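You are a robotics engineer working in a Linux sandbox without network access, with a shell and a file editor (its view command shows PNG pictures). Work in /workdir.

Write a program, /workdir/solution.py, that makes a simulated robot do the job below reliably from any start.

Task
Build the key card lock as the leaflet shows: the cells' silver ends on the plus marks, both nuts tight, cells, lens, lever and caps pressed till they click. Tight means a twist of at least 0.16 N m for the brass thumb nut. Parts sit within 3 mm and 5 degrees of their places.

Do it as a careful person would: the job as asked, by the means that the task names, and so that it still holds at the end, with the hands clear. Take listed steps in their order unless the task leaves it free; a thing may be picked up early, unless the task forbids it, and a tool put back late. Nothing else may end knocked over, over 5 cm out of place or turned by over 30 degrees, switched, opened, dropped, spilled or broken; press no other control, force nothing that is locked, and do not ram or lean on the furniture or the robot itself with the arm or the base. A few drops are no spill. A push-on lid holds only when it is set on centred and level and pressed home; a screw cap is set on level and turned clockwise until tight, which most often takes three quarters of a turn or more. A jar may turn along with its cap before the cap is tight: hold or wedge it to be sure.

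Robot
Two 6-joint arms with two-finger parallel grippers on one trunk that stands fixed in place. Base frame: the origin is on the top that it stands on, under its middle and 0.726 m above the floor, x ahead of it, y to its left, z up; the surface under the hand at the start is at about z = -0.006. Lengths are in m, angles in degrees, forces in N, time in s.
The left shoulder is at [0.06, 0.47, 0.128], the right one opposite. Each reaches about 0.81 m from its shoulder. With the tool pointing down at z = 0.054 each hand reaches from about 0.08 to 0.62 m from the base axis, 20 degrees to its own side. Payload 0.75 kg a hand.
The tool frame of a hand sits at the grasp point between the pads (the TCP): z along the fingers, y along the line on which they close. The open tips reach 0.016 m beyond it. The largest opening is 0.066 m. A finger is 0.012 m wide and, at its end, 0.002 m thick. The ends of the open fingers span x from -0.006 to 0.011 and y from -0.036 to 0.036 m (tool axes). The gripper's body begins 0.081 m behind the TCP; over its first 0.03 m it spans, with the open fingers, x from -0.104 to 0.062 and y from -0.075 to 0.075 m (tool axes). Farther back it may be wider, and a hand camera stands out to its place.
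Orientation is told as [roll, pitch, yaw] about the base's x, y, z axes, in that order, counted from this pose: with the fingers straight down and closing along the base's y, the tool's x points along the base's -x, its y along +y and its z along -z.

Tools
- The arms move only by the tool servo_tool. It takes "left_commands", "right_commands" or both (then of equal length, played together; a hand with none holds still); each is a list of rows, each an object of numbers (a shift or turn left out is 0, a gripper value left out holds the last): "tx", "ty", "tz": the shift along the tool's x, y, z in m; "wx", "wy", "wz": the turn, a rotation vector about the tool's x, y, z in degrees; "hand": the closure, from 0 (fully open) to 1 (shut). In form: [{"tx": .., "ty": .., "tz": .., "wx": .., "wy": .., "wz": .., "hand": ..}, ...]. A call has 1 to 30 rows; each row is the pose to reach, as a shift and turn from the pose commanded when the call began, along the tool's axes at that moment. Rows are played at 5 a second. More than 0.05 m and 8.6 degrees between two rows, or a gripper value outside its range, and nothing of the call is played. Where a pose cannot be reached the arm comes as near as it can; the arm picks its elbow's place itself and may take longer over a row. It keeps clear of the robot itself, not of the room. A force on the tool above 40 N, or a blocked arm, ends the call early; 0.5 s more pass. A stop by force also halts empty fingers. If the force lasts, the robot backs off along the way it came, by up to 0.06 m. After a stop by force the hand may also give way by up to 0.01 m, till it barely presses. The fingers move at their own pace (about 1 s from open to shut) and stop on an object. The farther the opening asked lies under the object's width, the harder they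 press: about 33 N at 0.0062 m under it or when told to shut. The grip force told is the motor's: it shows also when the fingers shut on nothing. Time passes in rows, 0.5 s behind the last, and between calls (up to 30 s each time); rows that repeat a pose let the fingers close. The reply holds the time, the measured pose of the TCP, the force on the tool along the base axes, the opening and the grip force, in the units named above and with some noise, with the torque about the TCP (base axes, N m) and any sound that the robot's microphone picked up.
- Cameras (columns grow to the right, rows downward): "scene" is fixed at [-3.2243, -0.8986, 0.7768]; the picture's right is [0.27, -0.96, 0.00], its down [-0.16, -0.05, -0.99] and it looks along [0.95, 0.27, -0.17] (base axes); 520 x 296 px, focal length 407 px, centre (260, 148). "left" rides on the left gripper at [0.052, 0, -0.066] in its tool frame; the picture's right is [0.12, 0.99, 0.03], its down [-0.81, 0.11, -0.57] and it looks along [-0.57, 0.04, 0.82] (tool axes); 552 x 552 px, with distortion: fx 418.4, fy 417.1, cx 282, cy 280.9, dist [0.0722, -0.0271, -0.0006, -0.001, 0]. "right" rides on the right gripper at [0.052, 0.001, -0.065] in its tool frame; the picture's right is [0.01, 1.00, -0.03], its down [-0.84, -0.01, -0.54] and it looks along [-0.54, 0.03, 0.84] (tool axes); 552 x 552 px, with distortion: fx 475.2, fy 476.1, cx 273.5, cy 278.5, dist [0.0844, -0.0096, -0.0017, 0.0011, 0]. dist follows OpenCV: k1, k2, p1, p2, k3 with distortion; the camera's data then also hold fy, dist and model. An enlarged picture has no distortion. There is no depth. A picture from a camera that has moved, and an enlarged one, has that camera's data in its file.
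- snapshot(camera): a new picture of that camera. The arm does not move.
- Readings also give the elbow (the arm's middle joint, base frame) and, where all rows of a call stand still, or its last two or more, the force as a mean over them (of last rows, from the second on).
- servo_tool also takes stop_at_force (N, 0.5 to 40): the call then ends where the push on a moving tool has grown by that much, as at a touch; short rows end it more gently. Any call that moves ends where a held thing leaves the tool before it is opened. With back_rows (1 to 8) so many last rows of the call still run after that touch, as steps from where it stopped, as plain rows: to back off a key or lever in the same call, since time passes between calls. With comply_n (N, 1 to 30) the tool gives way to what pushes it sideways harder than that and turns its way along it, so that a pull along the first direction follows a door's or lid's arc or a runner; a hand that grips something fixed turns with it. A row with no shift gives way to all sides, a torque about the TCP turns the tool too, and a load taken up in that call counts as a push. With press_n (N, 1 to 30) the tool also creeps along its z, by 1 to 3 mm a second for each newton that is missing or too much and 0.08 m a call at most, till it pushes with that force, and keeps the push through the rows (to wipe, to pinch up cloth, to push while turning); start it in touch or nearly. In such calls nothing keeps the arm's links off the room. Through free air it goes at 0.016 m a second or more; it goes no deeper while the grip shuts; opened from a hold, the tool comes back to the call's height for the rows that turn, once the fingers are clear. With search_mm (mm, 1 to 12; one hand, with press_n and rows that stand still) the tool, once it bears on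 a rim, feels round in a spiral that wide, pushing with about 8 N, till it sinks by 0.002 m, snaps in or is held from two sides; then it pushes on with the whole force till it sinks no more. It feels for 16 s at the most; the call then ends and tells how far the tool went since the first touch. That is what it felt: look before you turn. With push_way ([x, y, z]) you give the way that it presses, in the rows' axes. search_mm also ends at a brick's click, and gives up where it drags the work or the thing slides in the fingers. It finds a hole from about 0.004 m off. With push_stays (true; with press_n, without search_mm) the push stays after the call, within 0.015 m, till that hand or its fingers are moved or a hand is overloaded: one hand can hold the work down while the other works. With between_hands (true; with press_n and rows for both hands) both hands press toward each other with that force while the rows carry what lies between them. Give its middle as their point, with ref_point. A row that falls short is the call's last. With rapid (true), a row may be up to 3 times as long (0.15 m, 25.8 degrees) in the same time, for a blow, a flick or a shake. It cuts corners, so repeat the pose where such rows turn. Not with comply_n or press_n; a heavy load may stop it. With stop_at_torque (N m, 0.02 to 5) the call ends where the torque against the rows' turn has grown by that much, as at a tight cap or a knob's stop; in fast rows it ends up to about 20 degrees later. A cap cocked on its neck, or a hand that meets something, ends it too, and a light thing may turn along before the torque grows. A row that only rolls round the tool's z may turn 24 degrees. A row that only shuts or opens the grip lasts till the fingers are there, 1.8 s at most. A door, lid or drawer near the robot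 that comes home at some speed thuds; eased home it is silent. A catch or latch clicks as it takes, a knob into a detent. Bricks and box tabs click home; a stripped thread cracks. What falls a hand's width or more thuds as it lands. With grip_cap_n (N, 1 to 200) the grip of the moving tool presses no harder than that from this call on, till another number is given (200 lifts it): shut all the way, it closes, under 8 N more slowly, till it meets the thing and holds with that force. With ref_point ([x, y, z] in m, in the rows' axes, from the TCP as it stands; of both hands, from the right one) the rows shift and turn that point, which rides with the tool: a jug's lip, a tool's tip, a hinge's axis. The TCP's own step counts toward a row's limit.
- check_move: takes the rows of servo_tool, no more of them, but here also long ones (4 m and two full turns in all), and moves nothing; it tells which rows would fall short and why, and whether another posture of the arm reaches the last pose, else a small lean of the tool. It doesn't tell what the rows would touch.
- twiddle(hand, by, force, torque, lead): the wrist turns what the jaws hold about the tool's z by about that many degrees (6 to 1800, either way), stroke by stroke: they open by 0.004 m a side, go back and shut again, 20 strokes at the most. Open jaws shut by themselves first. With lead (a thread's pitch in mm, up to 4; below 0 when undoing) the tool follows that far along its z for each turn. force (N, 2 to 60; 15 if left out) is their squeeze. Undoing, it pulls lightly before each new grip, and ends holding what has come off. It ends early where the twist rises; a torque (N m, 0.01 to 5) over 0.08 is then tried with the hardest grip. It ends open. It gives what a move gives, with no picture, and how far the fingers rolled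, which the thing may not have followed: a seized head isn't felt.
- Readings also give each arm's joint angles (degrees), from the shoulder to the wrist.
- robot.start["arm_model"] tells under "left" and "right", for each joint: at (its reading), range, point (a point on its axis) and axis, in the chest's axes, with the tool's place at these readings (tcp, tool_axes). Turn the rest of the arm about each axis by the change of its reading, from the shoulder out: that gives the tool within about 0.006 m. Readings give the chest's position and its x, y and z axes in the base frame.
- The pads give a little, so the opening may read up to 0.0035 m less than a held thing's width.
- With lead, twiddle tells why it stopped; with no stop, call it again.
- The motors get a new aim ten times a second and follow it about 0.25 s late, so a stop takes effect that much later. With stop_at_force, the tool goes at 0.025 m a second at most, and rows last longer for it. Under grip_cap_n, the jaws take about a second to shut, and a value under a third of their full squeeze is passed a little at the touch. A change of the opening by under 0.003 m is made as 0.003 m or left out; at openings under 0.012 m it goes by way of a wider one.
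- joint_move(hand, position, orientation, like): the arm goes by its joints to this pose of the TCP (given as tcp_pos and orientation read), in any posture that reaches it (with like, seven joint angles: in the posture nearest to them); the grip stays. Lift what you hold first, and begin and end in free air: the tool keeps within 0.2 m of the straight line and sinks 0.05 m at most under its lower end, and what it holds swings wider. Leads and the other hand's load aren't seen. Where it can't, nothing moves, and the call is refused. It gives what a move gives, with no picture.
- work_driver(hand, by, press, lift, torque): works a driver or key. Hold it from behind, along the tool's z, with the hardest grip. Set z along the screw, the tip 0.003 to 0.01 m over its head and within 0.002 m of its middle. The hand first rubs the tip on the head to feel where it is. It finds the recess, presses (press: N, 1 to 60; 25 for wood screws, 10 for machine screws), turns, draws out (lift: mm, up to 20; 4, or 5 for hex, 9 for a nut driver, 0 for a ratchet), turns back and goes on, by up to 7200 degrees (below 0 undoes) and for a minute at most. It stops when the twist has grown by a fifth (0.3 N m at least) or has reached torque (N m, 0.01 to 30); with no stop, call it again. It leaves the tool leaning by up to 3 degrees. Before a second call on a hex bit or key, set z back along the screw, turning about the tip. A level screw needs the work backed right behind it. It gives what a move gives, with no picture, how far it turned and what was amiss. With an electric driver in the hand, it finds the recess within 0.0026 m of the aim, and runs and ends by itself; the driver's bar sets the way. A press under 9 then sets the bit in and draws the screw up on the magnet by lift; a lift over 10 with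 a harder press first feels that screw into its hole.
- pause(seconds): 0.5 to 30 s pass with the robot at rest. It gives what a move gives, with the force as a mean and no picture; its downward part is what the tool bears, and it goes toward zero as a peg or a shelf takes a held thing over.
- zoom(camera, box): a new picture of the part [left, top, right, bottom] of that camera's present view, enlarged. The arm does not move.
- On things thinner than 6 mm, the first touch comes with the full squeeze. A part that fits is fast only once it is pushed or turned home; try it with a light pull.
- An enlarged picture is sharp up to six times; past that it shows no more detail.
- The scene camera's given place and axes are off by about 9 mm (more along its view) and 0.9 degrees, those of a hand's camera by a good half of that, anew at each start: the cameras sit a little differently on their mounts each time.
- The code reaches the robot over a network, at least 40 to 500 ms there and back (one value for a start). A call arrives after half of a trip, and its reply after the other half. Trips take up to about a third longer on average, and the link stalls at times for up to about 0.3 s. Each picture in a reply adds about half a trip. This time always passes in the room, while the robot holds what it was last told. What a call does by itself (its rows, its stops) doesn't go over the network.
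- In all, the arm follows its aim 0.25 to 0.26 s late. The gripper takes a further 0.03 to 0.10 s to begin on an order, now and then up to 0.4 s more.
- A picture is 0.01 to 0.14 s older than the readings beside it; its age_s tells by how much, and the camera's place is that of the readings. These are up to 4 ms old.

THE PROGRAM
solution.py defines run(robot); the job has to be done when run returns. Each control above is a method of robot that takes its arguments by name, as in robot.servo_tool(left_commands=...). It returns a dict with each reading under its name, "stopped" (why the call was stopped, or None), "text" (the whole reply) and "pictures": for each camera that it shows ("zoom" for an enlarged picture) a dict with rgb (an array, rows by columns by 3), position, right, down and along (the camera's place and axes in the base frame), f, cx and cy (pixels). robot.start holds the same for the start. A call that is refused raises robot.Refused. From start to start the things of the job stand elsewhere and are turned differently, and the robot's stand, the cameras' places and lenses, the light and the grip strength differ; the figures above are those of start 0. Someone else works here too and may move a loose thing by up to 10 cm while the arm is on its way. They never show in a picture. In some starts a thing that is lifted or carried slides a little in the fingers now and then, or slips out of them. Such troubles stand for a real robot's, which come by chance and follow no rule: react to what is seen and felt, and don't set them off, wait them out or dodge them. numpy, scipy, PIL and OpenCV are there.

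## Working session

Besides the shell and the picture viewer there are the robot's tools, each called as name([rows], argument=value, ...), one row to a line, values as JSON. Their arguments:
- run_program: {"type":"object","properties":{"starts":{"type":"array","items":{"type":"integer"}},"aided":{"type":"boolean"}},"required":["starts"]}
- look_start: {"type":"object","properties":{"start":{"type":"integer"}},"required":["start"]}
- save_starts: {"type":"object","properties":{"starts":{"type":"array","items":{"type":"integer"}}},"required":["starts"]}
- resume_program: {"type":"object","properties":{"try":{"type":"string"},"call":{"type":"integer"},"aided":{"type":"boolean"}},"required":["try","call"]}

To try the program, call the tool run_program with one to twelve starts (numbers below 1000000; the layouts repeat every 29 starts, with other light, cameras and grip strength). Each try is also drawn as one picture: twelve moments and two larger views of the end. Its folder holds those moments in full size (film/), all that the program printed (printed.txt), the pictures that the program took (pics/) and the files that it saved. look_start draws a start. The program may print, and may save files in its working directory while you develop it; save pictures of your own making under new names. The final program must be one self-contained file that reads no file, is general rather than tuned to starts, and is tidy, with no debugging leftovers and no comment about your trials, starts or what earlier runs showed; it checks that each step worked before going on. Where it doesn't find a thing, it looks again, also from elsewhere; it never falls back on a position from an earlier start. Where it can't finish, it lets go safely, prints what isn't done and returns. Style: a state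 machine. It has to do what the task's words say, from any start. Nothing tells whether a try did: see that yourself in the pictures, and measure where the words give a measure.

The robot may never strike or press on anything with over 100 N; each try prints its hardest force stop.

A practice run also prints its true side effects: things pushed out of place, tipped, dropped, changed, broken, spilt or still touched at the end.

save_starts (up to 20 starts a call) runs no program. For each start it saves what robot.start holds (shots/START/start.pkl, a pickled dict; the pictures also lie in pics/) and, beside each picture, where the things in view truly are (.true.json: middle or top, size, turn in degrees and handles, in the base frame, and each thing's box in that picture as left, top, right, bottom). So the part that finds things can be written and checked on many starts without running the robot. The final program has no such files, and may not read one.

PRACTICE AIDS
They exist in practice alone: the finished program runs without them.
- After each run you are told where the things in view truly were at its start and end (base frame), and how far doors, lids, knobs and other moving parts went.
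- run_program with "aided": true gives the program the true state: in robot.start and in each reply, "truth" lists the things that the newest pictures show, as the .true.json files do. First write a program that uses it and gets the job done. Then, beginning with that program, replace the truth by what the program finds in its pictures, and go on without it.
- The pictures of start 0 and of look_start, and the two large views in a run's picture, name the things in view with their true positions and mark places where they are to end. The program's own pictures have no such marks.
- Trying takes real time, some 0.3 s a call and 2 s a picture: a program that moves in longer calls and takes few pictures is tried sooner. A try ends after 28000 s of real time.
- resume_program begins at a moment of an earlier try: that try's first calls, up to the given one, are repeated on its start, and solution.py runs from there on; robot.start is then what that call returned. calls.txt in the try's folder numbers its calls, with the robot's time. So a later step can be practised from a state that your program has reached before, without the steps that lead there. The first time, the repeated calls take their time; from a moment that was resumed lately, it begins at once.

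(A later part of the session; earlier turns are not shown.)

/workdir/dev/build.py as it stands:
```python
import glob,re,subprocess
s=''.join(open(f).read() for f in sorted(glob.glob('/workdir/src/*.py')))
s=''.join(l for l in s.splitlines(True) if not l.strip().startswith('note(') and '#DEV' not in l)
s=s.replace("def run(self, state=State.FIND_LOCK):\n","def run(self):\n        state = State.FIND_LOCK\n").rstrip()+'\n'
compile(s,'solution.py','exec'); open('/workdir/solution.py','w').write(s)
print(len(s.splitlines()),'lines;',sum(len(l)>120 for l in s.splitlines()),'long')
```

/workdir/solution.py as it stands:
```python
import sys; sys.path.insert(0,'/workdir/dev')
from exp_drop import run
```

```bash
cd /workdir; cat src/65_scene.py src/67_stray.py
```

```text
# ---------------------------------------------------------------- the scene

GLARE = np.array([0.15, -0.1])
PLAUSIBLE = 0.42


@dataclass(eq=False)
class Thing:
    """Something loose, with a merit and a pose for each kind that it may be."""
    T: np.ndarray
    kind: Kind = None
    guesses: dict = field(default_factory=dict)
    examined: bool = False
    perched: bool = False

    @property
    def place(self):
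        return self.T[:3, 3]

    @property
    def score(self):
        return self.guesses[self.kind][0]

    @property
    def sure(self):
        others = [score for kind, (score, _) in self.guesses.items() if kind is not self.kind]
        return self.score > max(others, default=0.46) + 0.14

    @property
    def weight(self):
        return (self.score - 0.35) * np.sqrt(len(self.kind.shape.points))

    def displaces(self, other, eye):
        """Whether the other thing lies inside this one, or is doubtful and hidden behind it."""
        back, shape = inv(self.T), self.kind.shape
        core = apply(back @ other.T, other.kind.shape.core)
        return (norm(self.place - other.place) < 9 or (shape.distance(core) < 0).mean() > 0.12
                or not other.sure and shape.hides(core, apply(back, eye), 3).mean() > 0.5)


class Scene:
    """What is known of the table and of everything on it."""

    def __init__(self, lock, scale, bay_turns):
        self.lock, self.scale = lock, scale
        self.table = lock[2, 3] + TABLE_Z * scale
        self.body = lock_shape(bay_turns).scaled(scale)
        self.kit = make_kit(scale)
        self.seats = make_seats(self.kit, scale, bay_turns)
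        self.fixtures = [(stand_shape(), np.eye(4)), (walls_shape(), lock)]
        self.cartons, self.things = [], []

    def assembly(self, without=None):
        """The lock and the parts in it, as (shape, pose) pairs."""
        return [(self.body, self.lock)] + [(seat.kind.shape, self.lock @ seat.found)
                                           for seat in self.seats if seat.found is not None and seat is not without]

    def built(self, without=None):
        """The same as one shape in the lock's frame."""
        whole = Shape()
        for shape, T in self.assembly(without):
            whole.join(shape, inv(self.lock) @ T)
        return whole

    def solids(self, without=None):
        loose = [(thing.kind.shape, thing.T) for thing in self.things if thing is not without]
        return self.fixtures + self.cartons + self.assembly() + loose

    def near(self, points, reach, without=None):
        """The solids that may lie within reach of the points, each with the points in its frame and a mask of them."""
        for shape, T in self.solids(without):
            local, (low, high) = apply(inv(T), points), shape.bounds
            close = np.maximum(low - local, local - high).max(1) < reach
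            if close.any():
                yield shape, T, local, close

    def clearance(self, balls, without=None, enough=40.0):
        """How far the balls keep from everything but the table."""
        least = enough
        for shape, _, local, close in self.near(balls[:, :3], balls[:, 3] + enough, without):
            least = min(least, (shape.distance(local[close]) - balls[close, 3]).min())
        return least

    def room(self, points, reach, without=None):
        """How far each point is from the nearest solid, up to the reach."""
        room = np.full(len(points), float(reach))
        for shape, _, local, close in self.near(points, reach, without):
            room[close] = np.minimum(room[close], shape.distance(local[close]))
        return room

    def inland(self, points):
        """How far within the table's edges the points are."""
        local = apply(inv(self.lock), points)[..., :2]
        return np.minimum(local - TABLE_EDGES[0], TABLE_EDGES[1] - local).min(-1)

    def screens(self, view, point, reach, without=None):
        """The solids that may hide something within reach of the point."""
        return [found[:2] for found in self.near(np.linspace(point, view.camera[:3, 3], 20), reach, without)]

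    # Recognising things.

    def off_colour(self, view, kind, T):
        """A penalty for a colour that neither is the kind's nor comes from glare on it."""
        a = np.linspace(0, TURN, 60)
        around = T[:3, 3] + np.c_[np.cos(a), np.sin(a), 0 * a] * np.tile([35, 50, 70], 20)[:, None]
        table = view.colours(around[view.sees(around)])
        if len(table) < 4:
            return 0.3
        blue = table[:, 1] - table[:, 0]
        own = view.colours(apply(T, kind.shape.core if kind.patch is None else kind.patch))
        colour = np.median(own, 0) - np.median(table[blue >= np.median(blue)], 0)
        hue, seen = kind.colour[:2] - GLARE, colour[:2] - GLARE
        strength = np.clip(seen @ hue / (hue @ hue + 1e-6), 0.45, 1.25)
        brighter = colour[2] - kind.colour[2]
        blemish = 0 if kind.patch is None else own[2, 2] - own[:, 2].mean()
        misses = (norm(seen - strength * hue) / (0.06 + 0.08 * norm(hue)), brighter / (0.5 if brighter > 0 else 0.3),
                  blemish / 0.12)
        return min(0.02 * norm(misses) ** 2, 0.35)

    def reversed(self, view, T):
        """Whether a cell at this pose has its silver end where the orange one should be."""
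        orange = self.kit["cell"].patch
        ends = [np.median(view.colours(apply(T, end)), 0) for end in (orange, -orange)]
        return (ends[0] - ends[1]) @ (1, -1, 0) < 0

    def merit(self, view, kind, score, T, screens):
        """How likely it is that a part is there, from its edges' score, its colour and how much of it is in sight."""
        in_sight = view.sees(apply(T, kind.shape.core), screens).mean()
        return 0.3 + (score + 0.35 - kind.clarity - self.off_colour(view, kind, T)) * in_sight ** 2

    def judge(self, view, point, kinds):
        """The merit and pose of each kind, as it would lie over this point of the table."""
        screens, sigma, guesses = self.screens(view, point, 25), spread(5, 1.5, 0.5, 10), {}
        for kind in kinds:
            yaws = kind.yaws((8 if kind.name == "lever" else 15) * DEG)
            poses = [pose(rot(Z * yaw), (*point[:2], self.table)) @ rest for yaw in yaws for rest in kind.rests]
            reach = (10 + kind.shape.bounds[1][:2].max()) * view.focal[0] / norm(point - view.camera[:3, 3])
            found = view.find(kind.shape, poses, reach, sigma, keep=min(6, 2 * len(poses)))
            if found[0][0] < kind.clarity - 0.4:
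                continue
            _, T = max(((self.merit(view, kind, score, T, screens), T) for score, T in found), key=first)
            turns = [turn(Z * yaw, T[:3, 3]) @ T for yaw in (yaws if len(kind.rests) == 1 else [0])]
            starts = [T] + sorted(turns[1:], key=lambda T: view.agreement(kind.shape, T))[-2:]
            tried = [view.track(kind.shape, T, level(T), sigma, screens) for T in starts]
            guesses[kind] = max(((self.merit(view, kind, score, T, screens), T) for score, T in tried), key=first)
        return {kind: guess for kind, guess in guesses.items() if guess[0] > PLAUSIBLE}

    def spots(self, view):
        """Places on the table where the picture has edges of all directions that nothing known accounts for."""
        cell = 6
        pixels = np.dstack(np.meshgrid(*(np.arange(cell // 2, size, cell) for size in (view.width, view.height))))
        rays, eye = view.rays(pixels) @ view.camera[:3, :3].T, view.camera[:3, 3]
        points = eye + rays * (self.table + 6 - eye[2]) / np.minimum(rays[..., 2:], -0.05)
        free = (self.inland(points) > 0) & (norm(points - eye, axis=-1) < min(520, 2.1 * (eye[2] - self.table)))
        free[free] = view.sees(points[free] - 5 * Z, self.solids(), grow=5)
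        blur = 8 * view.focal[0] / (eye[2] - self.table) / cell
        corner = view.corners(free, blur)
        peak = (corner == cv2.dilate(corner, np.ones((int(3 * blur) | 1,) * 2))) & (corner > 0.03) & free
        return points[peak][np.argsort(-corner[peak])][:14]

    def wanted(self):
        """The kinds of the things that should lie on the table, each as often as it is there."""
        return [seat.kind for seat in self.seats if seat.found is None] + [self.kit["holder"]]

    def scan(self, view, focus=None):
        """Brings the loose things up to date with a picture; the thing in focus is judged afresh."""
        kinds = [kind for kind in dict.fromkeys(self.wanted()) if kind.scattered]
        for thing in list(self.things):
            if thing.kind.scattered and not thing.perched and thing in self.things:
                self.revisit(view, thing, kinds, thing is focus)
        for point in self.spots(view):
            if view.sees(point[None], self.solids(), grow=6)[0] and (guesses := self.judge(view, point, kinds)):
                self.add(view, Thing(shift(*point), None, guesses))
        self.name_things()
        self.find_spindle(view)

    def revisit(self, view, thing, kinds, afresh):
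        """Judges a thing again if it is doubtful, and forgets it if it is gone."""
        if not afresh:
            shape, screens = thing.kind.shape, self.screens(view, thing.place, 40, thing)
            if (norm(thing.place - view.camera[:3, 3]) > 480 or not view.sees(apply(thing.T, shape.corners)).all()
                    or view.sees(apply(thing.T, shape.core), screens).mean() < 0.95):
                return
            score, _ = view.track(shape, thing.T, level(thing.T), spread(3, 1, 0.5, 5), screens, 8)
            afresh = score < thing.kind.clarity - 0.3
            if thing.sure and not afresh:
                return
        self.things.remove(thing)
        guesses = self.judge(view, self.anchor(thing), kinds)
        if afresh or max(map(first, guesses.values()), default=0) > thing.score:
            thing.guesses = guesses
        if thing.guesses:
            self.add(view, thing)

    @staticmethod
    def anchor(thing):
        return apply(thing.T, 18 * Z * (thing.kind.name == "lever"))

    def add(self, view, thing):
        """Notes a thing, unless a likelier one takes up its room."""
        thing.kind = max(thing.guesses, key=lambda kind: thing.guesses[kind][0])
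        thing.T = thing.guesses[thing.kind][1]
        rivals = [other for other in self.things if other.kind.scattered and thing.displaces(other, view.camera[:3, 3])]
        if all(thing.weight > other.weight for other in rivals):
            self.things = [other for other in self.things if other not in rivals] + [thing]

    def name_things(self):
        """Shares the wanted kinds out among the things, so that they fit best."""
        wanted = self.wanted()
        gain = np.array([[thing.guesses[kind][0] - PLAUSIBLE if kind in thing.guesses else 0 for kind in wanted]
                         for thing in self.things]).reshape(-1, len(wanted))
        for row, column in zip(*linear_sum_assignment(gain, maximize=True)):
            if gain[row, column] > 0:
                thing = self.things[row]
                thing.kind, thing.T = wanted[column], thing.guesses[wanted[column]][1]

    def named(self, name):
        return sorted((thing for thing in self.things if thing.kind.name == name), key=lambda thing: -thing.score)

    def put(self, kind, score, T):
        """Notes where the only thing of its kind is."""
        thing = next(iter(self.named(kind.name)), None)
        if thing is None:
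            self.things.append(thing := Thing(T, kind))
        thing.T, thing.guesses = T, {kind: (score, T)}

    def find_spindle(self, view):
        """Looks for the spindle in its holder; once it is known to be there, only from close by."""
        kind, holders = self.kit["spindle"], self.named("holder")
        if kind.scattered or kind not in self.wanted():
            return
        self.things = [thing for thing in self.things if thing.kind is not kind or thing.perched
                       or any(norm(holder.place - thing.place) < 12 for holder in holders)]
        for holder in holders:
            T, known = shift(*holder.place + 4 * self.scale * Z), self.named("spindle")
            far = norm(holder.place - view.camera[:3, 3])
            if view.sees(apply(T, kind.shape.corners)).all() and (
                    not known or far < 250 and norm(holder.place - known[0].place) < 12):
                screens, sigma = [(holder.kind.shape, holder.T)], spread(0.7, 1, 1.5, 10)
                tried = [view.track(kind.shape, T @ turn(Z * a * DEG), T, sigma, screens) for a in range(0, 90, 15)]
                score, T = max(tried, key=first)
                if score > 0.35:
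                    self.put(kind, score + 0.1, T)

    def find_cover(self, views, near, reach):
        """Looks for the cover within reach pixels of a pose, lying either way round."""
        kind, screens, found = self.kit["cover"], self.assembly()[:1], []
        poses = [pose(rot(Z * (yaw_of(near) + a * DEG)), (*near[:2, 3], self.table)) for a in range(-39, 40, 3)]
        for view in views:
            for _, rough in view.find(kind.shape, poses, reach, spread(20, 2, 0.5, 5), cell=8, keep=5):
                for T in (rough, rough @ turn(Z * np.pi)):
                    score, T = view.track(kind.shape, T, T, spread(3, 1, 0.4, 2), screens)
                    found.append((self.merit(view, kind, score, T, screens), T))
        score, T = max(found, key=first)
        note("cover", np.array(sorted(map(first, found))))
        if score > PLAUSIBLE:
            self.put(kind, score, T)

    def find_leaflet(self, views):
        """Notes the leaflet, which stands behind the lock, at the size and pose that the views agree on best."""
        poses = [self.lock @ pose(rot(Z * a * DEG), (0, 225, TABLE_Z * self.scale + 2)) for a in range(-27, 28, 3)]
        points, found = apply(poses[9], leaflet_shape().points), []
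        views = sorted(views, key=lambda view: -view.sees(points).sum())[:6]
        for view in views[:3]:
            rough = [view.find(leaflet_shape().scaled(size), poses, 130, spread(30, 3, 1, 5), cell=8, keep=2)[0]
                     for size in (0.98, 1.03, 1.08)]
            T = max(rough, key=first)[1]
            T = pose(rot(Z * yaw_of(T)), (*T[:2, 3], poses[0][2, 3]))
            for size in np.arange(0.94, 1.13, 0.015):
                shape = leaflet_shape().scaled(size)
                _, fitted = view.find(shape, [T], 24, spread(15, 0.5, 0.3, 3), keep=1)[0]
                found.append((np.mean([other.agreement(shape, fitted) for other in views[:4]]), shape, fitted))
        note("leaflet", max(found, key=first)[0], max(found, key=first)[2][:3, 3])
        self.fixtures[2:] = [max(found, key=first)[1:]]

    def find_cartons(self, views):
        """Boxes round the wide places that look brown, in all views, both on the table and at a carton's height."""
        cell, top = 4, self.table + 58
        x, y = np.arange(-680, 680, cell), np.arange(-100, 460, cell)
        mask = np.ones((len(y), len(x)), np.uint8)
        for z in (self.table + 4, top):
            points = apply(self.lock, np.stack(np.meshgrid(x, y, [z - self.lock[2, 3]]), -1).reshape(-1, 3))
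            seen, brown = np.zeros((2, len(points)))
            for view in views:
                shown = view.sees(points, self.fixtures)
                red, blue, bright = view.colours(points[shown]).T
                seen[shown] += 1
                brown[shown] += red - blue > (np.where(bright > 5.2, 0.2, 0.38) if z == top else 0.03)
            mask &= (brown > (0.7 if z == top else 0.55) * seen - (z < top) * 0.1).reshape(mask.shape)
        mask = cv2.morphologyEx(mask, cv2.MORPH_CLOSE, np.ones((3, 3))) & (self.inland(points) > -8).reshape(mask.shape)
        mask = cv2.morphologyEx(mask, cv2.MORPH_OPEN, cv2.getStructuringElement(cv2.MORPH_ELLIPSE, (19, 19)))
        self.cartons = []
        for outline in cv2.findContours(mask, cv2.RETR_EXTERNAL, cv2.CHAIN_APPROX_SIMPLE)[0]:
            (u, v), sides, angle = cv2.minAreaRect(outline)
            a, b = np.array(sides) * cell / 2 + 2
            T = pose(rot(Z * angle * DEG), (x[0] + cell * u, y[0] + cell * v, top - self.lock[2, 3]))
            self.cartons.append((Shape().box(-a, a, -b, b, -58, 8), self.lock @ T))


class Hunt:
    """The search, in pictures from several sides, for a part that may lie anyhow and on anything near a point."""

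    def __init__(self, scene, views, kind, point):
        self.scene, self.views, self.kind, self.point = scene, views, kind, point
        self.size = norm(kind.shape.points - kind.shape.middle, axis=1).max()
        self.screens = [found[:2] for found in scene.near(point[None], 200)]

    def height(self, points):
        """How far the points are from anything that could bear them."""
        return np.minimum(self.scene.room(points, 30), points[:, 2] - self.scene.table)

    def unexplained(self, view):
        """A map of the corners in a picture that no known edges account for."""
        free = 1 - view.blocked[1::3, 1::3]
        for shape, T in view.local(self.screens):
            for pixel in view.project(apply(T, view.edges(shape, T)[1])):
                cv2.circle(free, (pixel // 3).astype(int).tolist(), 1, 0, -1)
        return view.corners(free, 2.5 * view.focal[0] / norm(self.point - view.camera[:3, 3]))

    def places(self):
        """The likeliest places for the part's middle."""
        scene = self.scene
        points = lattice((*self.point[:2], scene.table + 50), (120, 120, 44), 4)
        points = points[(np.abs(self.height(points) - 9) < 6) & (scene.inland(points) > 0)]
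        seen = np.array([view.sees(points, self.screens) for view in self.views])
        plain = [view.sees(points, scene.fixtures + scene.cartons) for view in self.views]
        found = np.sqrt([np.abs(view.sample(self.unexplained(view), points)) for view in self.views])
        worth = (found * seen).sum(0) / np.maximum(seen.sum(0), 2.5)
        for _ in range(5):
            point = points[np.argmax(worth)]
            note("   place", point, worth.max())
            yield point
            worth[norm(points - point, axis=1) < 25] = 0

    def guesses(self, place):
        """Rough poses near a place, each with how well it matches all pictures together."""
        shape, cell = self.kind.shape, 4 if self.size < 40 else 12
        points = lattice(place, np.full(3, 8 + 0.6 * self.size), 0.4 * cell)
        height = self.height(points)
        points = points[(height > 2) & (height < self.size + 2)]
        turns = attitudes(max(300, int(2400 * self.kind.period / TURN)))
        poses = np.array([pose(R, place - R @ shape.middle) for R in turns])
        seen = np.array([view.sees(points + 3 * Z, self.screens) for view in self.views])
        shares, slides, maps = seen / np.maximum(seen.sum(0), 2.5), [], []
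        for view in self.views:
            slide = np.round((view.pixels(points) - view.pixels(place)) / cell).astype(int).clip(-30, 30)
            span = np.abs(slide).max()
            slides.append((slide + span) @ (1, 2 * span + 1))
            maps.append(view.matches(shape, inv(view.camera) @ poses, span, cell, most=80))
        for T, *matches in zip(poses, *maps):
            total = sum(share * match.take(slide) for share, match, slide in zip(shares, matches, slides))
            yield total.max(), shift(*points[np.argmax(total)] - place) @ T

    def refine(self, T, rounds):
        """Fits a pose to all pictures together; returns its merit and the pose."""
        shape, kind = self.kind.shape, self.kind
        for slack in rounds:
            covariance = leeway(T, T @ shift(*shape.middle), slack * spread(1, 1, 3, 3))
            stiffness, reach = np.linalg.inv(covariance), slack * (2.5 + self.size / 15)
            fits = [view.fit(shape, inv(view.camera) @ T, covariance, reach, view.local(
                self.scene.screens(view, apply(T, shape.middle), self.size))) for view in self.views]
            pulls = [(fit.information + stiffness) @ twist_of(inv(T) @ view.camera @ fit.T)
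                     for view, fit in zip(self.views, fits)]
            T = T @ step(np.linalg.solve(stiffness + sum(fit.information for fit in fits), sum(pulls)))
        counts = np.array([fit.count for fit in fits])
        score = counts @ [fit.score for fit in fits] / (counts.sum() + 0.15 * len(shape.points))
        sunk = -np.percentile(self.height(apply(T, shape.points)), 1)
        return score - 0.02 * excess(abs(sunk), 2, 1), T

    def best(self):
        """The merit and pose of what looks most like the part."""
        found = []
        for place in self.places():
            guesses = sorted(self.guesses(place), key=first, reverse=True)[:16]
            found += [self.refine(T, (3, 1)) for _, T in guesses]
        found = [self.refine(T, (2, 1, 0.3)) for _, T in sorted(found, key=first)[-6:]]
        middle, T = self.kind.shape.middle, max(found, key=first)[1]
        return max(found, key=first)
```

```bash
cd /workdir; cat src/55_kit.py src/70_plan.py
```

```text
# ---------------------------------------------------------------- parts and seats

ALL_ROUND, ACROSS_Y, ACROSS_X = range(0, 360, 15), (0, 180), (90, 270)
LEANS = (0, 10, -10, 20, -20, 30, -30)


@dataclass(eq=False)
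class Grip:
    """The tool's pose in a part's frame, the width it holds, how awkward it is, whether it serves at a seat,
    and how the part is tipped when it is stood on its foot with this grip."""
    T: np.ndarray
    width: float
    cost: float
    fits: bool
    tipped: np.ndarray = None


@dataclass(eq=False)
class Kind:
    """A kind of part. Its colour is given against the table's, and it looks the same when turned by the period."""
    name: str
    shape: Shape
    colour: tuple
    clarity: float
    grips: list
    period: float = TURN
    rests: tuple = (np.eye(4),)
    axis: tuple = (0, 0, 1)
    patch: np.ndarray = None
    scattered: bool = True

    def yaws(self, pitch):
        """Turns about the vertical that make a difference."""
        return np.arange(0, self.period or TURN * (self.axis[2] == 0) or pitch, pitch)

    def likenesses(self):
        """The turns that leave the part as it is."""
        return [turn(np.multiply(self.axis, a)) for a in np.arange(0, TURN - 1e-6, self.period or 15 * DEG)]

    def nearest(self, T, other):
        """The likeness of the pose T that is turned most like the other pose."""
        angle = rotvec(inv(T) @ other) @ self.axis
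        return T @ turn(np.multiply(self.axis, angle - wrap(angle, self.period) if self.period else angle))


@dataclass(eq=False)
class Seat:
    """Where a part belongs in the lock, how far above that it first meets the seat, and what holds it there."""
    kind: Kind
    T: np.ndarray
    depth: float
    host: "Seat" = None
    fastening: str = ""
    found: np.ndarray = None
    fastened: bool = False
    done: bool = False


def squeezed(held, grip):
    """A part's pose in the tool's frame, once the shutting fingers have pushed it to their middle."""
    x, y, z = apply(held @ grip.T, PAD)
    return shift(y=-y) @ held


def make_kit(k):
    """The kinds of part of a kit that is k times the nominal size."""

    def grips(centre, width, yaws, leans=LEANS, rolls=(0,), cost=0.0, fits=True):
        return [Grip(tool_pose(k * np.array(centre), yaw * DEG, lean * DEG, roll * DEG) @ shift(*-PAD - Z * abs(lean) / 20),
                     k * width, cost, fits) for lean in leans for yaw in yaws for roll in rolls]

    def cap(name, radius, bore, height, colour, clarity):
        return Kind(name, cap_shape(radius, bore, height), colour, clarity, grips(7 * Z, 2 * radius, [0]), 0,
                    patch=k * (height * Z + 6.5 * np.array([X, Y, 0 * X, -X, -Y])))

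    def righting(way, yaw, height, lift):
        """A grip on the lying lever's hub, with one finger beside the bar."""
        T = tool_pose(k * height * Z, (90 - way * 65) * DEG, 60 * DEG) @ turn(Z * yaw) @ shift(*-PAD)
        return Grip(T, k * 27.8, 0, False, shift(z=lift) @ turn(-Y * way * 17 * DEG, -13.5 * way * k * X))

    bar = (0, -28, 25.4)
    on_side = [shift(z=13.9 * k) @ turn(X * 2.1 * DEG) @ turn(Y * way * np.pi / 2) @ shift(z=-18 * k) for way in (-1, 1)]
    kinds = [
        Kind("cell", cell_shape(), (0.73, -0.51, -0.23), 0.52,
             grips(0 * Z, 13.9, ACROSS_Y) + grips(0 * Z, 50.3, ACROSS_X, [0], cost=8), 0, (shift(z=6.95 * k),), (1, 0, 0),
             k * np.linspace(-21 * X, -13 * X, 5)),
        Kind("hub", hub_shape(), (0.38, -0.71, -0.28), 0.68, grips(13 * Z, 24.8, ALL_ROUND)),
        Kind("motor", motor_shape(), (0.16, -0.13, 0.4), 0.6,
             grips((0, -9, 13), 19.7, ACROSS_X) + grips((0, -1, 12), 39.7, ACROSS_Y, cost=4)),
        Kind("board", board_shape(), (-0.46, -0.55, -0.57), 0.65, grips(9.5 * Z, 20, ALL_ROUND)),
        Kind("spring ring", ring_shape(19.9, 12.85, 10.9), (-0.16, 0.32, -0.3), 0.7, grips(7 * Z, 39.8, [0]), 0),
        Kind("coil", ring_shape(15.9, 10.35, 10.5), (0.69, -0.44, -0.58), 0.72, grips(7 * Z, 31.8, [0]), 0),
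        Kind("key cylinder", Shape().tube(8.5, 0.5, 22.7).rect(-0.8, 0.8, -4.2, 4.2, 23), (0.31, -0.65, -0.23), 0.65,
             grips(16 * Z, 17, range(0, 180, 15)), np.pi),
        Kind("holder", Shape().tube(22, 0, 22), (0.36, -0.39, -0.17), 0.7, [], 0),
        Kind("spindle", spindle_shape(), (0.16, -0.12, 0.0), 0.6, grips(42 * Z, 8, [0]), np.pi / 2, (),
             scattered=False),
        Kind("cover", cover_shape(), (0.35, -0.55, -0.15), 0.65, grips(17 * Z, 60, ACROSS_Y), scattered=False),
        Kind("nut", nut_shape(), (0.4, -0.73, -0.22), 0.73,
             grips(8 * Z, 23.8, [0]), 0),
        Kind("lever", lever_shape(), (0.3, -0.5, -0.1), 0.6,
             grips(22 * Z, 27.8, (258, 270, 282)) + grips(22 * Z, 27.8, (78, 90, 102), cost=4)
             + grips(bar, 20, ACROSS_X, fits=False) + grips(bar, 12.8, ACROSS_X, LEANS, (90, -90), fits=False)
             + [righting(way, *how) for way in (-1, 1) for how in ((0, 5.2, 0.5), (np.pi, 3.8, 3.5))],
             rests=(np.eye(4), *on_side)),
        cap("keyhole cap", 12, 9, 12, (0.16, -0.11, 0.09), 0.56),
        cap("lens", 21, 16, 13, (0.18, -0.12, -1.2), 0.65),
        cap("lever cap", 14, 11.1, 12, (0.47, -0.24, -0.56), 0.66),
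    ]
    for kind in kinds:
        kind.shape = kind.shape.scaled(k)
    return {kind.name: kind for kind in kinds}


def make_seats(kit, k, bay_turns):
    """The seats in the leaflet's order."""

    def seat(name, x, z, depth, host=None, fastening="", y=0.0, yaw=0.0):
        return Seat(kit[name], pose(rot(Z * yaw), k * np.array([x, y, z])), k * depth, host, fastening)

    hub, board, cover = seat("hub", HUB_X, 0, 5.9), seat("board", BOARD_X, 3.7, 5.5), seat("cover", 0, -3, 32)
    spindle = seat("spindle", HUB_X, 2, 16, hub)
    lever = seat("lever", HUB_X, 26.5, 29.5, spindle, "click")
    return [*(seat("cell", x, 9.3, 9, None, "click", y, yaw) for (x, y), yaw in zip(BAYS, bay_turns)),
            hub, seat("motor", MOTOR_X, 0, 6), board,
            seat("spring ring", HUB_X, 5.9, 12, hub), seat("coil", BOARD_X, 5.3, 13.4, board),
            seat("key cylinder", KEY_X, 0, 7.8), spindle, cover,
            seat("nut", -STUD_X, 26.5, 12, None, "thread"), seat("nut", STUD_X, 26.5, 12, None, "thread"),
            lever, seat("keyhole cap", KEY_X, 26.5, 5, cover, "click"), seat("lens", BOARD_X, 26.5, 5, cover, "click"),
            seat("lever cap", HUB_X, 60.5, 5, lever, "click")]


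# ---------------------------------------------------------------- planning

HOVER = 55.0


@dataclass
class Hold:
    """How a grip is taken at one place: what it costs, the part's pose, and how far the fingers open there."""
    cost: float = np.inf
    T: np.ndarray = None
    gap: float = 0.0


@dataclass
class Move:
    """One carry of a thing, either to its seat or to another place on the table."""
    cost: float = np.inf
    arm: Arm = None
    grip: Grip = None
    source: Hold = None
    target: Hold = None
    thing: Thing = None
    seat: Seat = None


def excess(value, limit, scale):
    return (max(value - limit, 0) / scale) ** 2


def posture_cost(arm, T):
    """How awkward a pose of the tool is for the arm."""
    q = arm.solve(T)
    if q is None:
        return np.inf
    q = q - DEG * arm.errors[:6]
    if np.any(q < JOINT_RANGE[0] + 4 * DEG) or np.any(q > JOINT_RANGE[1] - 4 * DEG):
        return np.inf
    _, _, elbow, twist, wrist, roll = np.abs(q) / DEG
    shunned = sum(25 * np.exp(-excess(norm(q - other), 0, 15 * DEG)) for other in arm.shunned)
    return (excess(45, elbow, 10) + excess(elbow, 150, 8) + excess(twist, 60, 20) + excess(35, wrist, 8)
            + excess(roll, 152, 6) + shunned)


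def room_cost(scene, arm, q, gap, without=None, margin=0.0):
    """How cramped the arm is at these readings."""
    balls = arm.balls(q, gap)
    own_room = arm.own_room(q, balls)
    balls[:, 3] += margin + 6 * (balls[:, 3] > 10)
    above = (balls[:, 2] - balls[:, 3]).min() - scene.table
    return excess(5, scene.clearance(balls, without, 5), 2) + excess(0, above, 1) + excess(12, own_room, 2)


class Station:
    """A thing at one pose, and the best way to take each grip on it there."""

    def __init__(self, scene, thing, T, seat=None):
        self.scene, self.thing, self.seat = scene, thing, seat
        self.poses = [T @ likeness for likeness in thing.kind.likenesses()]
        self.postures, self.hold = functools.cache(self.postures), functools.cache(self.hold)

    def tips(self, grip):
        return grip.tipped is not None and self.poses[0][2, 2] > 0.9

    def postures(self, arm, grip):
        found, height = [(np.inf, None)], self.seat.depth + 30 if self.seat else HOVER
        for T in self.poses:
            T = T @ grip.tipped if self.tips(grip) else T
            tool = T @ grip.T
            lean = np.pi - tilt_of(tool)
            if lean < 58 * DEG and (grip.fits or not self.seat):
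                found.append(((lean / (10 * DEG)) ** 1.5 + 8 * abs(tool[2, 1]) + posture_cost(arm, tool)
                              + 0.3 * posture_cost(arm, shift(z=height) @ tool), T))
        return sorted(found, key=first)

    def room(self, arm, grip, T):
        """The best opening of the fingers for a grip at one pose."""
        q, best = arm.joints_for(T @ grip.T), Hold()
        for side, cost in ((3.5, 0), (2, 1)) if self.seat else ((7, 0), (4.5, 1.5), (2.5, 5)):
            if q is not None and cost < best.cost:
                gap = min(grip.width + 2 * side, WIDEST)
                cost += room_cost(self.scene, arm, q, gap, self.thing)
                best = Hold(cost, T, gap) if cost < best.cost else best
        above = arm.backed(T @ grip.T, HOVER)
        sight = as_balls(np.linspace(apply(T @ grip.T, PAD), (above @ arm.mount)[:3, 3], 12)[1:])
        best.cost += 6 * (self.scene.clearance(sight, self.thing, 2) < 2)
        if (q := arm.joints_for(above)) is not None:
            best.cost += room_cost(self.scene, arm, q, 60, self.thing, 4)
        return best

    def hold(self, arm, grip):
        best = Hold()
        for cost, T in self.postures(arm, grip):
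            if cost < best.cost:
                hold = self.room(arm, grip, T)
                hold.cost += cost
                best = min(best, hold, key=price)
        return best


def best_move(arms, source, target, bound=np.inf):
    """The cheapest way from one station to another, if there is one below the bound."""
    best = Move(bound)
    for grip, arm in itertools.product(source.thing.kind.grips, arms):
        if (not source.tips(grip) and grip.cost + source.postures(arm, grip)[0][0] < best.cost
                and grip.cost + source.postures(arm, grip)[0][0] + target.postures(arm, grip)[0][0] < best.cost):
            holds = source.hold(arm, grip), target.hold(arm, grip)
            cost = grip.cost + holds[0].cost + holds[1].cost
            best = min(best, Move(cost, arm, grip, *holds, source.thing, target.seat), key=price)
    return best if best.arm else Move()


def free_places(scene, arms, thing, rest):
    """Stations on the table where the thing could be put down with room all round, and that an arm reaches well."""
    grid = np.array([(x, y, scene.table + 12) for x in range(70, 481, 20) for y in range(-440, 441, 20)])
    room = np.minimum(scene.room(grid, 110, thing), scene.inland(grid))
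    left, right = (np.abs(norm(grid[:, :2] - arm.shoulder[:2], axis=1) - 350) for arm in arms)
    for far in (np.maximum(left, right), *((left, right) if thing.place[1] > 0 else (right, left))):
        worth = room - np.square(np.maximum(far - 100, 0) / 14)
        for _ in range(2):
            point = grid[np.argmax(worth)]
            worth[norm(grid - point, axis=1) < 90] = -np.inf
            for yaw in thing.kind.yaws(45 * DEG):
                T = pose(rot(Z * yaw), (*point[:2], scene.table)) @ rest
                if scene.clearance(as_balls(apply(T, thing.kind.shape.core)), thing) > 15:
                    yield Station(scene, thing, T)


def plan_move(scene, arms, thing, seat, detour_cost):
    """The next carry that gets the thing to its seat: straight there, or first to a place for another grip."""

    def via(source, layers, bound):
        if not layers:
            return best_move(arms, source, target, bound)
        best = Move()
        for stop in layers[0]:
            move = best_move(arms, source, stop, bound - detour_cost * len(layers))
            if move.arm:
                move.cost += detour_cost + via(stop, layers[1:], bound - move.cost - detour_cost).cost
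                best = min(best, move, key=price)
                bound = min(bound, best.cost - 1.5)
        return best

    kind, layers = thing.kind, []
    start, target = Station(scene, thing, thing.T), Station(scene, thing, scene.lock @ seat.T, seat)
    chosen = via(start, layers, np.inf)
    for rest in kind.rests:
        if chosen.cost > detour_cost * (len(layers) + 1) and (not layers or rest[2, :3] @ thing.T[2, :3] > 0.9):
            layers.insert(0, list(free_places(scene, arms, thing, rest)))
            chosen = min(chosen, via(start, layers, chosen.cost), key=price)
    return chosen


def raised(arm, q, height):
    """Readings that put the tool higher up, and nearer to the shoulder where it must be."""
    T = arm.true_pose(q)
    inward = unit((arm.shoulder - T[:3, 3]) * (1, 1, 0))
    for pull in (0, 40, -40, 90, -90, 160):
        there = shift(*pull * inward + height * Z) @ T
        if posture_cost(arm, there) < 12 and (found := arm.joints_for(there)) is not None:
            return found
    return tucked(q)


def tucked(q):
    """Readings with the hand drawn in high above the table, on the same side and with the same roll."""
    return np.r_[q[0], np.array([-20, 105, 0, 95]) * DEG, q[5]]


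def plan_route(scene, arm, q, load):
    """Readings to pass on the way to q, such that the arm and its load (points of the tool) keep clear of things."""

    def clearance(q):
        own = arm.balls(q, arm.gap)
        balls = np.r_[own, as_balls(apply(arm.true_pose(q), load))]
        return min(scene.clearance(balls, None, 25), (balls[:, 2] - balls[:, 3]).min() - scene.table, arm.own_room(q, own) + 8)

    def length(a, b):
        return norm((b - a) * (500, 500, 400, 250, 250, 180))

    def routes():
        yield []
        for height in (50, 110, 190):
            ends = [raised(arm, end, height) for end in (arm.q, q)]
            yield from (ends[:1], ends[1:], ends)
            yield [ends[0], tucked(arm.q), tucked(q), ends[1]]

    start, end, best = clearance(arm.q), clearance(q), (-np.inf, [])
    for route in routes():
        stops = [arm.q, *route, q]
        path = np.vstack([np.linspace(a, b, 3 + int(length(a, b) / 25))[1:] for a, b in itertools.pairwise(stops)])
        spare = np.inf
        for k, here in enumerate(path):
            spare = min(spare, clearance(here) - min(18, start - 2 + 2 * k, end - 2 + 2 * (len(path) - k - 2)))
            if spare < best[0]:
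                break
        best = max(best, (spare, stops), key=first)
        if spare > 0:
            break
    note("   route", len(best[1]) - 2, best[0])
    return [here for a, b in itertools.pairwise(best[1]) for here in np.linspace(a, b, 2 + int(abs(b[0] - a[0]) / 1.3))[1:]]
```

```bash
cd /workdir/dev; python build.py; cat ../src/50_arm.py
```

```text
2384 lines; 19 long
# ---------------------------------------------------------------- arms

DOWN = np.diag([-1.0, 1.0, -1.0])
UPPER_ARM, FOREARM, HAND = np.array([59.55, 0.0, 300.0]), 300.0, 199.74
FLANGE = np.array([[0.0, 0.0, 1.0], [0.0, 1.0, 0.0], [-1.0, 0.0, 0.0]])
JOINT_RANGE = np.array([[-172, -100, 6, -170, 8, -171], [172, 68, 174, 170, 123, 171]]) * DEG
WIDEST = 66.0
TIP, PAD = np.array([3.5, 0.0, 14.5]), np.array([2.5, 0.0, 10.0])
COMPLIANCE = np.array([0.42, 0.17, 0.2, 0.75, 0.4, 2.0]) * DEG
SHOULDER = np.eye(6)[1]
KEEP_OUT = Shape().tube(109, -15, 82, edges="")
SHORTFALLS = ("out of reach", "robot's body")


class Setback(Exception):
    """A step went otherwise than planned."""


def finger_shape(gap):
    """The outlines of both fingers in the tool's frame."""
    s = Shape()
    for k in (-1, 1):
        y = k * gap / 2
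        s.line((-0.5, y, 14.45), (8.3, y, 14.45)).line((-1.85, y + 0.1 * k, 13.45), (-15.8, y + 3.95 * k, -27.55))
        s.line((9.5, y, 13.45), (14.4, y + 15.5 * k, -15.55))
    return s


def finger_hull(gap, side):
    """The corners of one finger in the tool's frame."""
    corners = np.array([(-1.5, 0, 14.5), (9.4, 0, 14.5), (-22, 5.5, -46), (13, 5.5, -46), (19.5, 33, -46), (-22, 33, -46)])
    return (corners + (0, gap / 2, 0)) * (1, side, 1)


@functools.cache
def hand_balls(gap):
    """Balls (x, y, z, radius) in the tool's frame that fill the fingers, the gripper and its cameras."""
    balls = []
    for h in (0, 2.5, 5, 8, 12, 16, 21, 27, 34, 42, 52, 64, 78):
        for x in np.linspace(-1.5 - 0.4 * h, 9.4 + 0.2 * h, 4):
            for y in np.linspace(0, min(1.5 + 0.45 * h, 24), 2 + (h > 20)) + gap / 2:
                balls += [(x, side * y, 14.5 - h, 0.07 * h) for side in (-1, 1)]
    balls += [(x, y, -97, 21) for x in (-12, 12) for y in range(-64, 65, 16)]
    balls += [(52, 0, -70, 13), (48, 0, -95, 20), (-65, 0, -140, 24)]
    balls += [(x, y, -130, 27) for x in (-90, -108) for y in (-10, 10)]
    return np.array(balls + [(0, 0, z, 45) for z in (-135, -170, -205)])


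def as_balls(points, radius=0.0):
    return np.c_[points, np.broadcast_to(radius, len(points))]


def closure(gap):
    return float(np.clip(1 - gap / WIDEST, 0, 1))


def tool_pose(point, yaw, pitch=0.0, roll=0.0):
    return pose(rot(Z * yaw) @ rot(Y * pitch) @ rot(X * roll) @ DOWN, point)


class Arm:
    """One arm: its kinematics, what it was found to be off by, and motion against its joints' friction."""

    def __init__(self, robot, name):
        self.robot, self.name = robot, name
        self.side = 1 if name == "left" else -1
        start = robot.start
        self.shoulder = 1e3 * np.add(start["arm_model"][name]["point"][1], (0, 0, start["chest position"][2]))
        self.errors = np.zeros(17)
        self.given_mount = np.eye(4)
        self.take(start)
        self.aim = self.before = self.q
        self.sounds = ""
        self.shunned = []
        self.other = None
        picture = start["pictures"][name]
        axes = Rotation.from_matrix(np.transpose([picture[k] for k in ("right", "down", "along")])).as_matrix()
        self.given_mount = inv(self.tool) @ pose(axes, 1e3 * np.array(picture["position"]))

    # Kinematics.

    def chain(self, q):
        """The tool's pose and the joints' axes and places, by the arm's drawing."""
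        R, point, axes, points = np.eye(3), self.shoulder, [], []
        links = ((Z, 0 * X), (Y, UPPER_ARM), (Y, FOREARM * X), (X, 0 * X), (Y, 0 * X), (X, HAND * X))
        for angle, (axis, link) in zip(q - (0, 0, np.pi / 2, 0, 0, 0), links):
            axes.append(R @ axis)
            points.append(point)
            R = R @ rot(axis * angle)
            point = point + R @ link
        return pose(R @ FLANGE, point), np.array(axes), np.array(points)

    def solve(self, T):
        """The joint angles for a pose by the arm's drawing, or None beyond its reach."""
        wrist = T[:3, 3] - HAND * T[:3, 2] - self.shoulder
        far, upper = norm(wrist), norm(UPPER_ARM)
        if not 60 < far < upper + FOREARM:
            return None
        crank = np.arctan2(UPPER_ARM[0], UPPER_ARM[2])
        q0 = np.arctan2(wrist[1], wrist[0])
        q1 = (np.arctan2(norm(wrist[:2]), wrist[2]) - crank
              - np.arccos((upper ** 2 + far ** 2 - FOREARM ** 2) / (2 * upper * far)))
        q2 = np.pi + crank - np.arccos((upper ** 2 + FOREARM ** 2 - far ** 2) / (2 * upper * FOREARM))
        M = (rot(Z * q0) @ rot(Y * (q1 + q2 - np.pi / 2))).T @ T[:3, :3] @ FLANGE.T
        return np.array([q0, q1, q2, np.arctan2(M[1, 0], -M[2, 0]), np.arccos(np.clip(M[0, 0], -1, 1)),
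                         np.arctan2(M[0, 1], M[0, 2])])

    def loads(self, q):
        """The torque of the arm's weight on each joint, in N m."""
        T, axes, points = self.chain(q)
        masses = ((2, 0.8, 0.3 * points[1] + 0.7 * points[2]), (3, 0.7, (points[2] + points[3]) / 2),
                  (6, 0.9, points[3] + T[:3, :3] @ (-10, 0, 90)))
        torque = np.zeros(6)
        for joints, mass, centre in masses:
            lever = (centre - points)[:joints]
            torque[:joints] += 9.81e-3 * mass * (lever[:, 0] * axes[:joints, 1] - lever[:, 1] * axes[:joints, 0])
        return torque

    def deflection(self, q):
        """What the true joint angles exceed their readings by."""
        return DEG * (self.errors[:6] + np.r_[0, 0, 0, self.errors[15:], 0] * self.loads(q))

    def true_pose(self, q):
        return shift(*self.errors[12:15]) @ self.chain(q + self.deflection(q))[0]

    def joints_for(self, T):
        """The readings at which the tool truly has this pose, or None where it cannot."""
        q = self.solve(shift(*-self.errors[12:15]) @ T)
        if q is None:
            return None
        q = q - self.deflection(q - DEG * self.errors[:6])
        return q if np.all((JOINT_RANGE[0] < q) & (q < JOINT_RANGE[1])) else None

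    @property
    def mount(self):
        return self.given_mount @ step(self.errors[6:12] * spread(1, 1, 1, 1))

    @property
    def tool(self):
        return self.true_pose(self.q)

    @property
    def camera(self):
        return self.tool @ self.mount

    def gaze(self, point, distance, yaw, pitch=0.0, roll=0.0):
        """The tool's pose from which the camera has the point in its picture, just clear of the fingers."""
        T = tool_pose(point, yaw, pitch, roll)
        return T @ shift(*-apply(self.mount, (0, -0.12 * distance, distance)))

    def backed(self, tool, height):
        """The tool's pose on its way down to a grip. A rolled tool comes in along its fingers at the last,
        and close to the arm's foot it comes from outside."""
        sideways = tool[:3, 1] * tool[2, 1] * min(height, 18)
        out = (tool[:3, 3] - self.shoulder) * (1, 1, 0)
        return shift(*height * Z - sideways + unit(out) * np.clip(160 - norm(out), 0, max(height - 30, 0))) @ tool

    def balls(self, q, gap):
        """Balls that fill the hand and the forearm at these readings."""
        T, _, points = self.chain(q + DEG * self.errors[:6])
        hand = hand_balls(round(gap))
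        return np.r_[np.c_[apply(T, hand[:, :3]), hand[:, 3]], as_balls(np.linspace(points[2], points[3], 7), 40)]

    def upper_arm(self, q):
        elbow = self.chain(q)[2][2]
        return as_balls(np.linspace(self.shoulder - 0.1 * (elbow - self.shoulder), elbow, 12), np.linspace(62, 45, 12))

    def own_room(self, q, balls):
        """How far the hand among these balls keeps from where the robot does not let it go: its foot and upper arm."""
        hand, upper = balls[:-7], self.upper_arm(q)
        return min((KEEP_OUT.distance(hand[:, :3] - self.shoulder * (1, 1, 0)) - hand[:, 3]).min(),
                   (norm(hand[-30:, None, :3] - upper[:, :3], axis=2) - hand[-30:, 3:] - upper[:, 3]).min() + 20)

    def sees_past(self, T, point):
        """Whether the camera, at this pose of the tool, sees past the upper arm to the point."""
        balls, line = self.upper_arm(self.solve(T)), np.linspace((T @ self.mount)[:3, 3], point, 15)
        return bool(np.all(norm(line[:, None] - balls[:, :3], axis=2) > balls[:, 3] + 15))

    def levers(self, q, point):
        """How each joint shifts and turns a point of the tool."""
        T, axes, points = self.chain(q + DEG * self.errors[:6])
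        return np.c_[np.cross(axes, apply(T, point) - points), axes]

    def bearing(self, point):
        return np.arctan2(point[1] - self.shoulder[1], point[0] - self.shoulder[0])

    # Readings and commands.

    def take(self, reply):
        """Notes a reply's readings; the joint angles and the tool's pose are blended, as each is rounded."""
        self.reply = reply
        self.gap = 1e3 * reply[f"{self.name}_finger_gap"]
        self.squeeze = reply[f"{self.name}_gripper_force"]
        self.force = np.array(reply[f"{self.name}_ft_force"])
        q = np.delete(reply[f"{self.name}_joint angles"], 2) * DEG * (-self.side, 1, 1, -self.side, 1, -self.side)
        T, axes, points = self.chain(q)
        R = Rotation.from_euler("xyz", reply[f"{self.name}_orientation"], degrees=True).as_matrix() @ DOWN
        J = np.c_[np.cross(axes, T[:3, 3] - points) / 0.2, axes / (0.05 * DEG)].T
        miss = np.r_[(1e3 * np.array(reply[f"{self.name}_tcp_pos"]) - T[:3, 3]) / 0.2,
                     rotvec(R @ T[:3, :3].T) / (0.05 * DEG)]
        self.q = q + np.linalg.solve(J.T @ J + np.eye(6) / (0.04 * DEG) ** 2, J.T @ miss)
        return reply

    def settle(self, reply, aim, expected=None):
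        """Notes the outcome of a motion, and tells whether the expected stop ended it."""
        self.before = self.q
        self.take(reply)
        self.sounds += str(reply.get("heard", ""))
        stop = reply["stopped"] or next((words for words in SHORTFALLS if words in reply["text"]), None)
        self.aim = self.q if stop else aim
        if stop and not (expected and expected in stop):
            self.shunned += [aim] * ("left the tool" not in stop)
            raise Setback(f"the {self.name} arm stopped: {stop}")
        return bool(stop)

    def play(self, aims, gap=None):
        """Sends the motors through these joint angles, five a second."""
        path, last = [], self.aim
        for aim in aims:
            move = twist_of(inv(self.chain(last)[0]) @ self.chain(aim)[0])
            path += list(np.linspace(last, aim, 2 + int(max(norm(move[:3]) / 42, norm(move[3:]) / (7.5 * DEG))))[1:])
            last = aim
        for start in range(0, len(path), 30):
            back, rows = inv(self.chain(self.aim)[0]), []
            for aim in path[start:start + 30]:
                move = twist_of(back @ self.chain(aim)[0]) / spread(1e3, 1e3, 1, 1)
                rows.append(dict(zip(("tx", "ty", "tz", "wx", "wy", "wz"), move.tolist())))
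                if gap is not None:
                    rows[-1]["hand"] = closure(gap)
            self.settle(self.robot.servo_tool(**{f"{self.name}_commands": rows}), aim)

    def fingers(self, gap):
        self.play([self.aim] * 3, gap)

    def roll(self, angle, pace=23.9, torque=None):
        """Turns the last joint alone to this angle, by pace degrees a row; tells whether the torque stopped it."""
        by = (angle - self.aim[5]) / DEG
        rows = [{"wz": part} for part in np.linspace(0, by, 2 + int(abs(by) / pace))[1:].tolist()]
        stop = {"stop_at_torque": torque} if torque else {}
        reply = self.robot.servo_tool(**{f"{self.name}_commands": rows}, **stop)
        return self.settle(reply, np.r_[self.aim[:5], angle], "torque")

    def lag(self, q, way):
        """What the readings exceed the aim by, once the joints have moved in these directions (-1 to 1)."""
        load = self.loads(q)
        sag = np.array([0, 0.17, 0.1, 0.34, 0.46, 0]) * load + 0.11 * SHOULDER
        friction = np.array([0.14, 0.64 + 0.07 * abs(load[1]), 0.46, 0.1, 0.27, 0.2])
        return DEG * (sag - np.clip(way, -1, 1) * friction)

    # Motions.

    def swing(self, q):
        """Goes by the joints to these readings, which also makes the motors' aim known."""
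        aim = q - self.lag(q, (q - self.q) / (0.2 * DEG))
        T = self.chain(aim)[0]
        like = np.insert(aim / DEG * (-self.side, 1, 1, -self.side, 1, -self.side), 2, 0)
        angles = Rotation.from_matrix(T[:3, :3] @ DOWN).as_euler("xyz", degrees=True)
        try:
            reply = self.robot.joint_move(hand=self.name, position=(T[:3, 3] / 1e3).tolist(),
                                          orientation=angles.tolist(), like=like.tolist())
        except self.robot.Refused:
            self.shunned.append(q)
            raise
        self.settle(reply, aim)
        self.confirm(q, 16)

    def confirm(self, q, tolerance):
        """Makes sure that nothing has kept the tool from getting to these readings."""
        note("   off", norm((self.true_pose(q) - self.tool)[:3, 3]), norm(self.force))
        if norm((self.true_pose(q) - self.tool)[:3, 3]) > tolerance:
            self.shunned.append(q)
            raise Setback(f"something is in the {self.name} arm's way")

    def reach(self, T):
        q = self.joints_for(T)
        if q is None:
            raise Setback(f"a pose is beyond the {self.name} arm's reach")
        return q

    def glide(self, *poses, pace=12.0, gap=None):
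        """Moves the tool along straight lines through the poses, by about pace mm a row."""
        path, last = [self.q], self.tool
        for T in poses:
            move = twist_of(inv(last) @ T)
            count = 2 + int(max(norm(move[:3]), 150 * norm(move[3:])) / pace)
            path += [self.reach(last @ step(move * np.sin(a) ** 2)) for a in np.linspace(0, np.pi / 2, count + 1)[1:]]
            last = T
        ways = [(path[min(k + 1, len(path) - 1)] - path[max(k - 3, 0)]) / (0.2 * DEG) for k in range(1, len(path))]
        self.play([q - self.lag(q, way) for q, way in zip(path[1:], ways)], gap)

    def rise(self, height):
        """Lifts the tool straight up, as far as the arm reaches."""
        for part in (1, 0.75, 0.5, 0.25):
            T = shift(z=part * height) @ self.tool
            q = self.joints_for(T)
            if q is not None and q[2] > 17 * DEG:
                return self.glide(T)

    def landing(self, point, height):
        """The readings at which a point of the tool gets to this height by the shoulder alone."""
        q = self.q
        for _ in range(2):
            q = q + SHOULDER * (height - apply(self.true_pose(q), point)[2]) / self.levers(q, point)[1, 2]
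        return q

    def trim(self, T, point, tolerance=0.35, yaw_tolerance=0.5 * DEG, tries=5):
        """Sets the wrist so that the shoulder alone will bring a point of the tool to where it is at the pose T.

        The joints stick, so each one that is off is shaken into place with a fading swing."""
        goal, bias = apply(T, point), np.zeros(6)
        for _ in range(tries):
            q = self.landing(point, goal[2])
            there = self.true_pose(q)
            miss = np.r_[(goal - apply(there, point))[:2], rotvec(T @ inv(there))[2]]
            change = np.r_[0, 0, 0, np.linalg.solve(self.levers(q, point)[3:, [0, 1, 5]].T, miss)]
            off = np.abs(change) > np.r_[np.full(5, tolerance / HAND), yaw_tolerance]
            note("   trim", miss / (1, 1, DEG))
            if not off.any():
                return
            q = self.q + change * off
            aim = q - self.lag(q, 0) + bias * off
            self.play([aim + off * k * DEG for k in (1.1, -0.9, 0.7, -0.55, 0.4, -0.2, 0)])
            bias += 0.5 * off * (q - self.q)

    def land(self, point, height, force=0.0):
        """Lowers a point of the tool by the shoulder alone, while friction keeps the other joints in place."""
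        q = self.landing(point, height)
        aim = q - self.lag(q, 1) - COMPLIANCE * self.levers(q, point)[:, 2] * force / 1e3
        self.play(np.linspace(self.aim, np.where(SHOULDER, aim, self.aim), 5)[1:])

    def approach(self, T, point, exactly):
        """Brings a point of the tool down to where it is at the pose T."""
        goal = apply(T, point)
        self.glide(shift(z=0.5) @ T, pace=5)
        self.confirm(self.reach(T), 8)
        miss = apply(self.tool, point) - goal
        note("  glided", miss)
        if norm(miss[:2]) > (0.7 if exactly else 2.0):
            self.trim(shift(z=miss[2]) @ T, point, 0.5 if exactly else 1.0, 2 * DEG, 3)
        if apply(self.tool, point)[2] > goal[2] + 2:
            self.land(point, goal[2] + 0.5)
        note("  landed", apply(self.tool, point) - goal)

    def bear(self, T, point, force, shake=()):
        """Goes to the pose T and pushes straight down at a point of the tool, then shakes the joints by these angles."""
        q = self.reach(T)
        torque = -self.levers(q, point)[:, 2] * force / 1e3
        aim = q + COMPLIANCE * torque - self.lag(q, (q - self.q) / (0.3 * DEG) + torque)
        self.play([*np.linspace(self.aim, aim, 4)[1:], *(aim + angles for angles in shake), aim])

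    def relax(self):
        self.play(np.linspace(self.aim, self.q - self.lag(self.q, -0.4 * SHOULDER), 4)[1:])

    # The camera.

    def look(self):
        """A new picture, with the fingers and arms masked and the camera's true pose attached."""
        view = View(self.robot.snapshot(camera=self.name)["pictures"][self.name])
        view.q, view.gap = self.q, self.gap
        other = self.other
        view.limbs = np.r_[self.upper_arm(self.q), other.upper_arm(other.q), other.balls(other.q, other.gap)]
        self.register(view)
        return view

    def register(self, view, margin=5):
        view.camera = self.true_pose(view.q) @ self.mount
        view.blocked[:] = 0
        view._responses.clear()
        for side in (-1, 1):
            hull = finger_hull(view.gap, side)
            points = apply(inv(self.mount), np.linspace(hull[[0, 1, 1, 0]], hull[2:], 8).reshape(-1, 3))
            outline = cv2.convexHull(np.clip(view.project(points), -5e3, 5e3).astype(np.int32))
            cv2.fillConvexPoly(view.blocked, outline, 1)
            cv2.polylines(view.blocked, [outline], True, 1, 2 * margin)
        for centre, radius in zip(apply(inv(view.camera), view.limbs[:, :3]), view.limbs[:, 3] + 3):
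            if centre[2] > max(radius, 0.82 * norm(centre[:2])):
                cv2.circle(view.blocked, view.project(centre).astype(int).tolist(),
                           int(radius * view.focal[0] / centre[2]), 1, -1)
```

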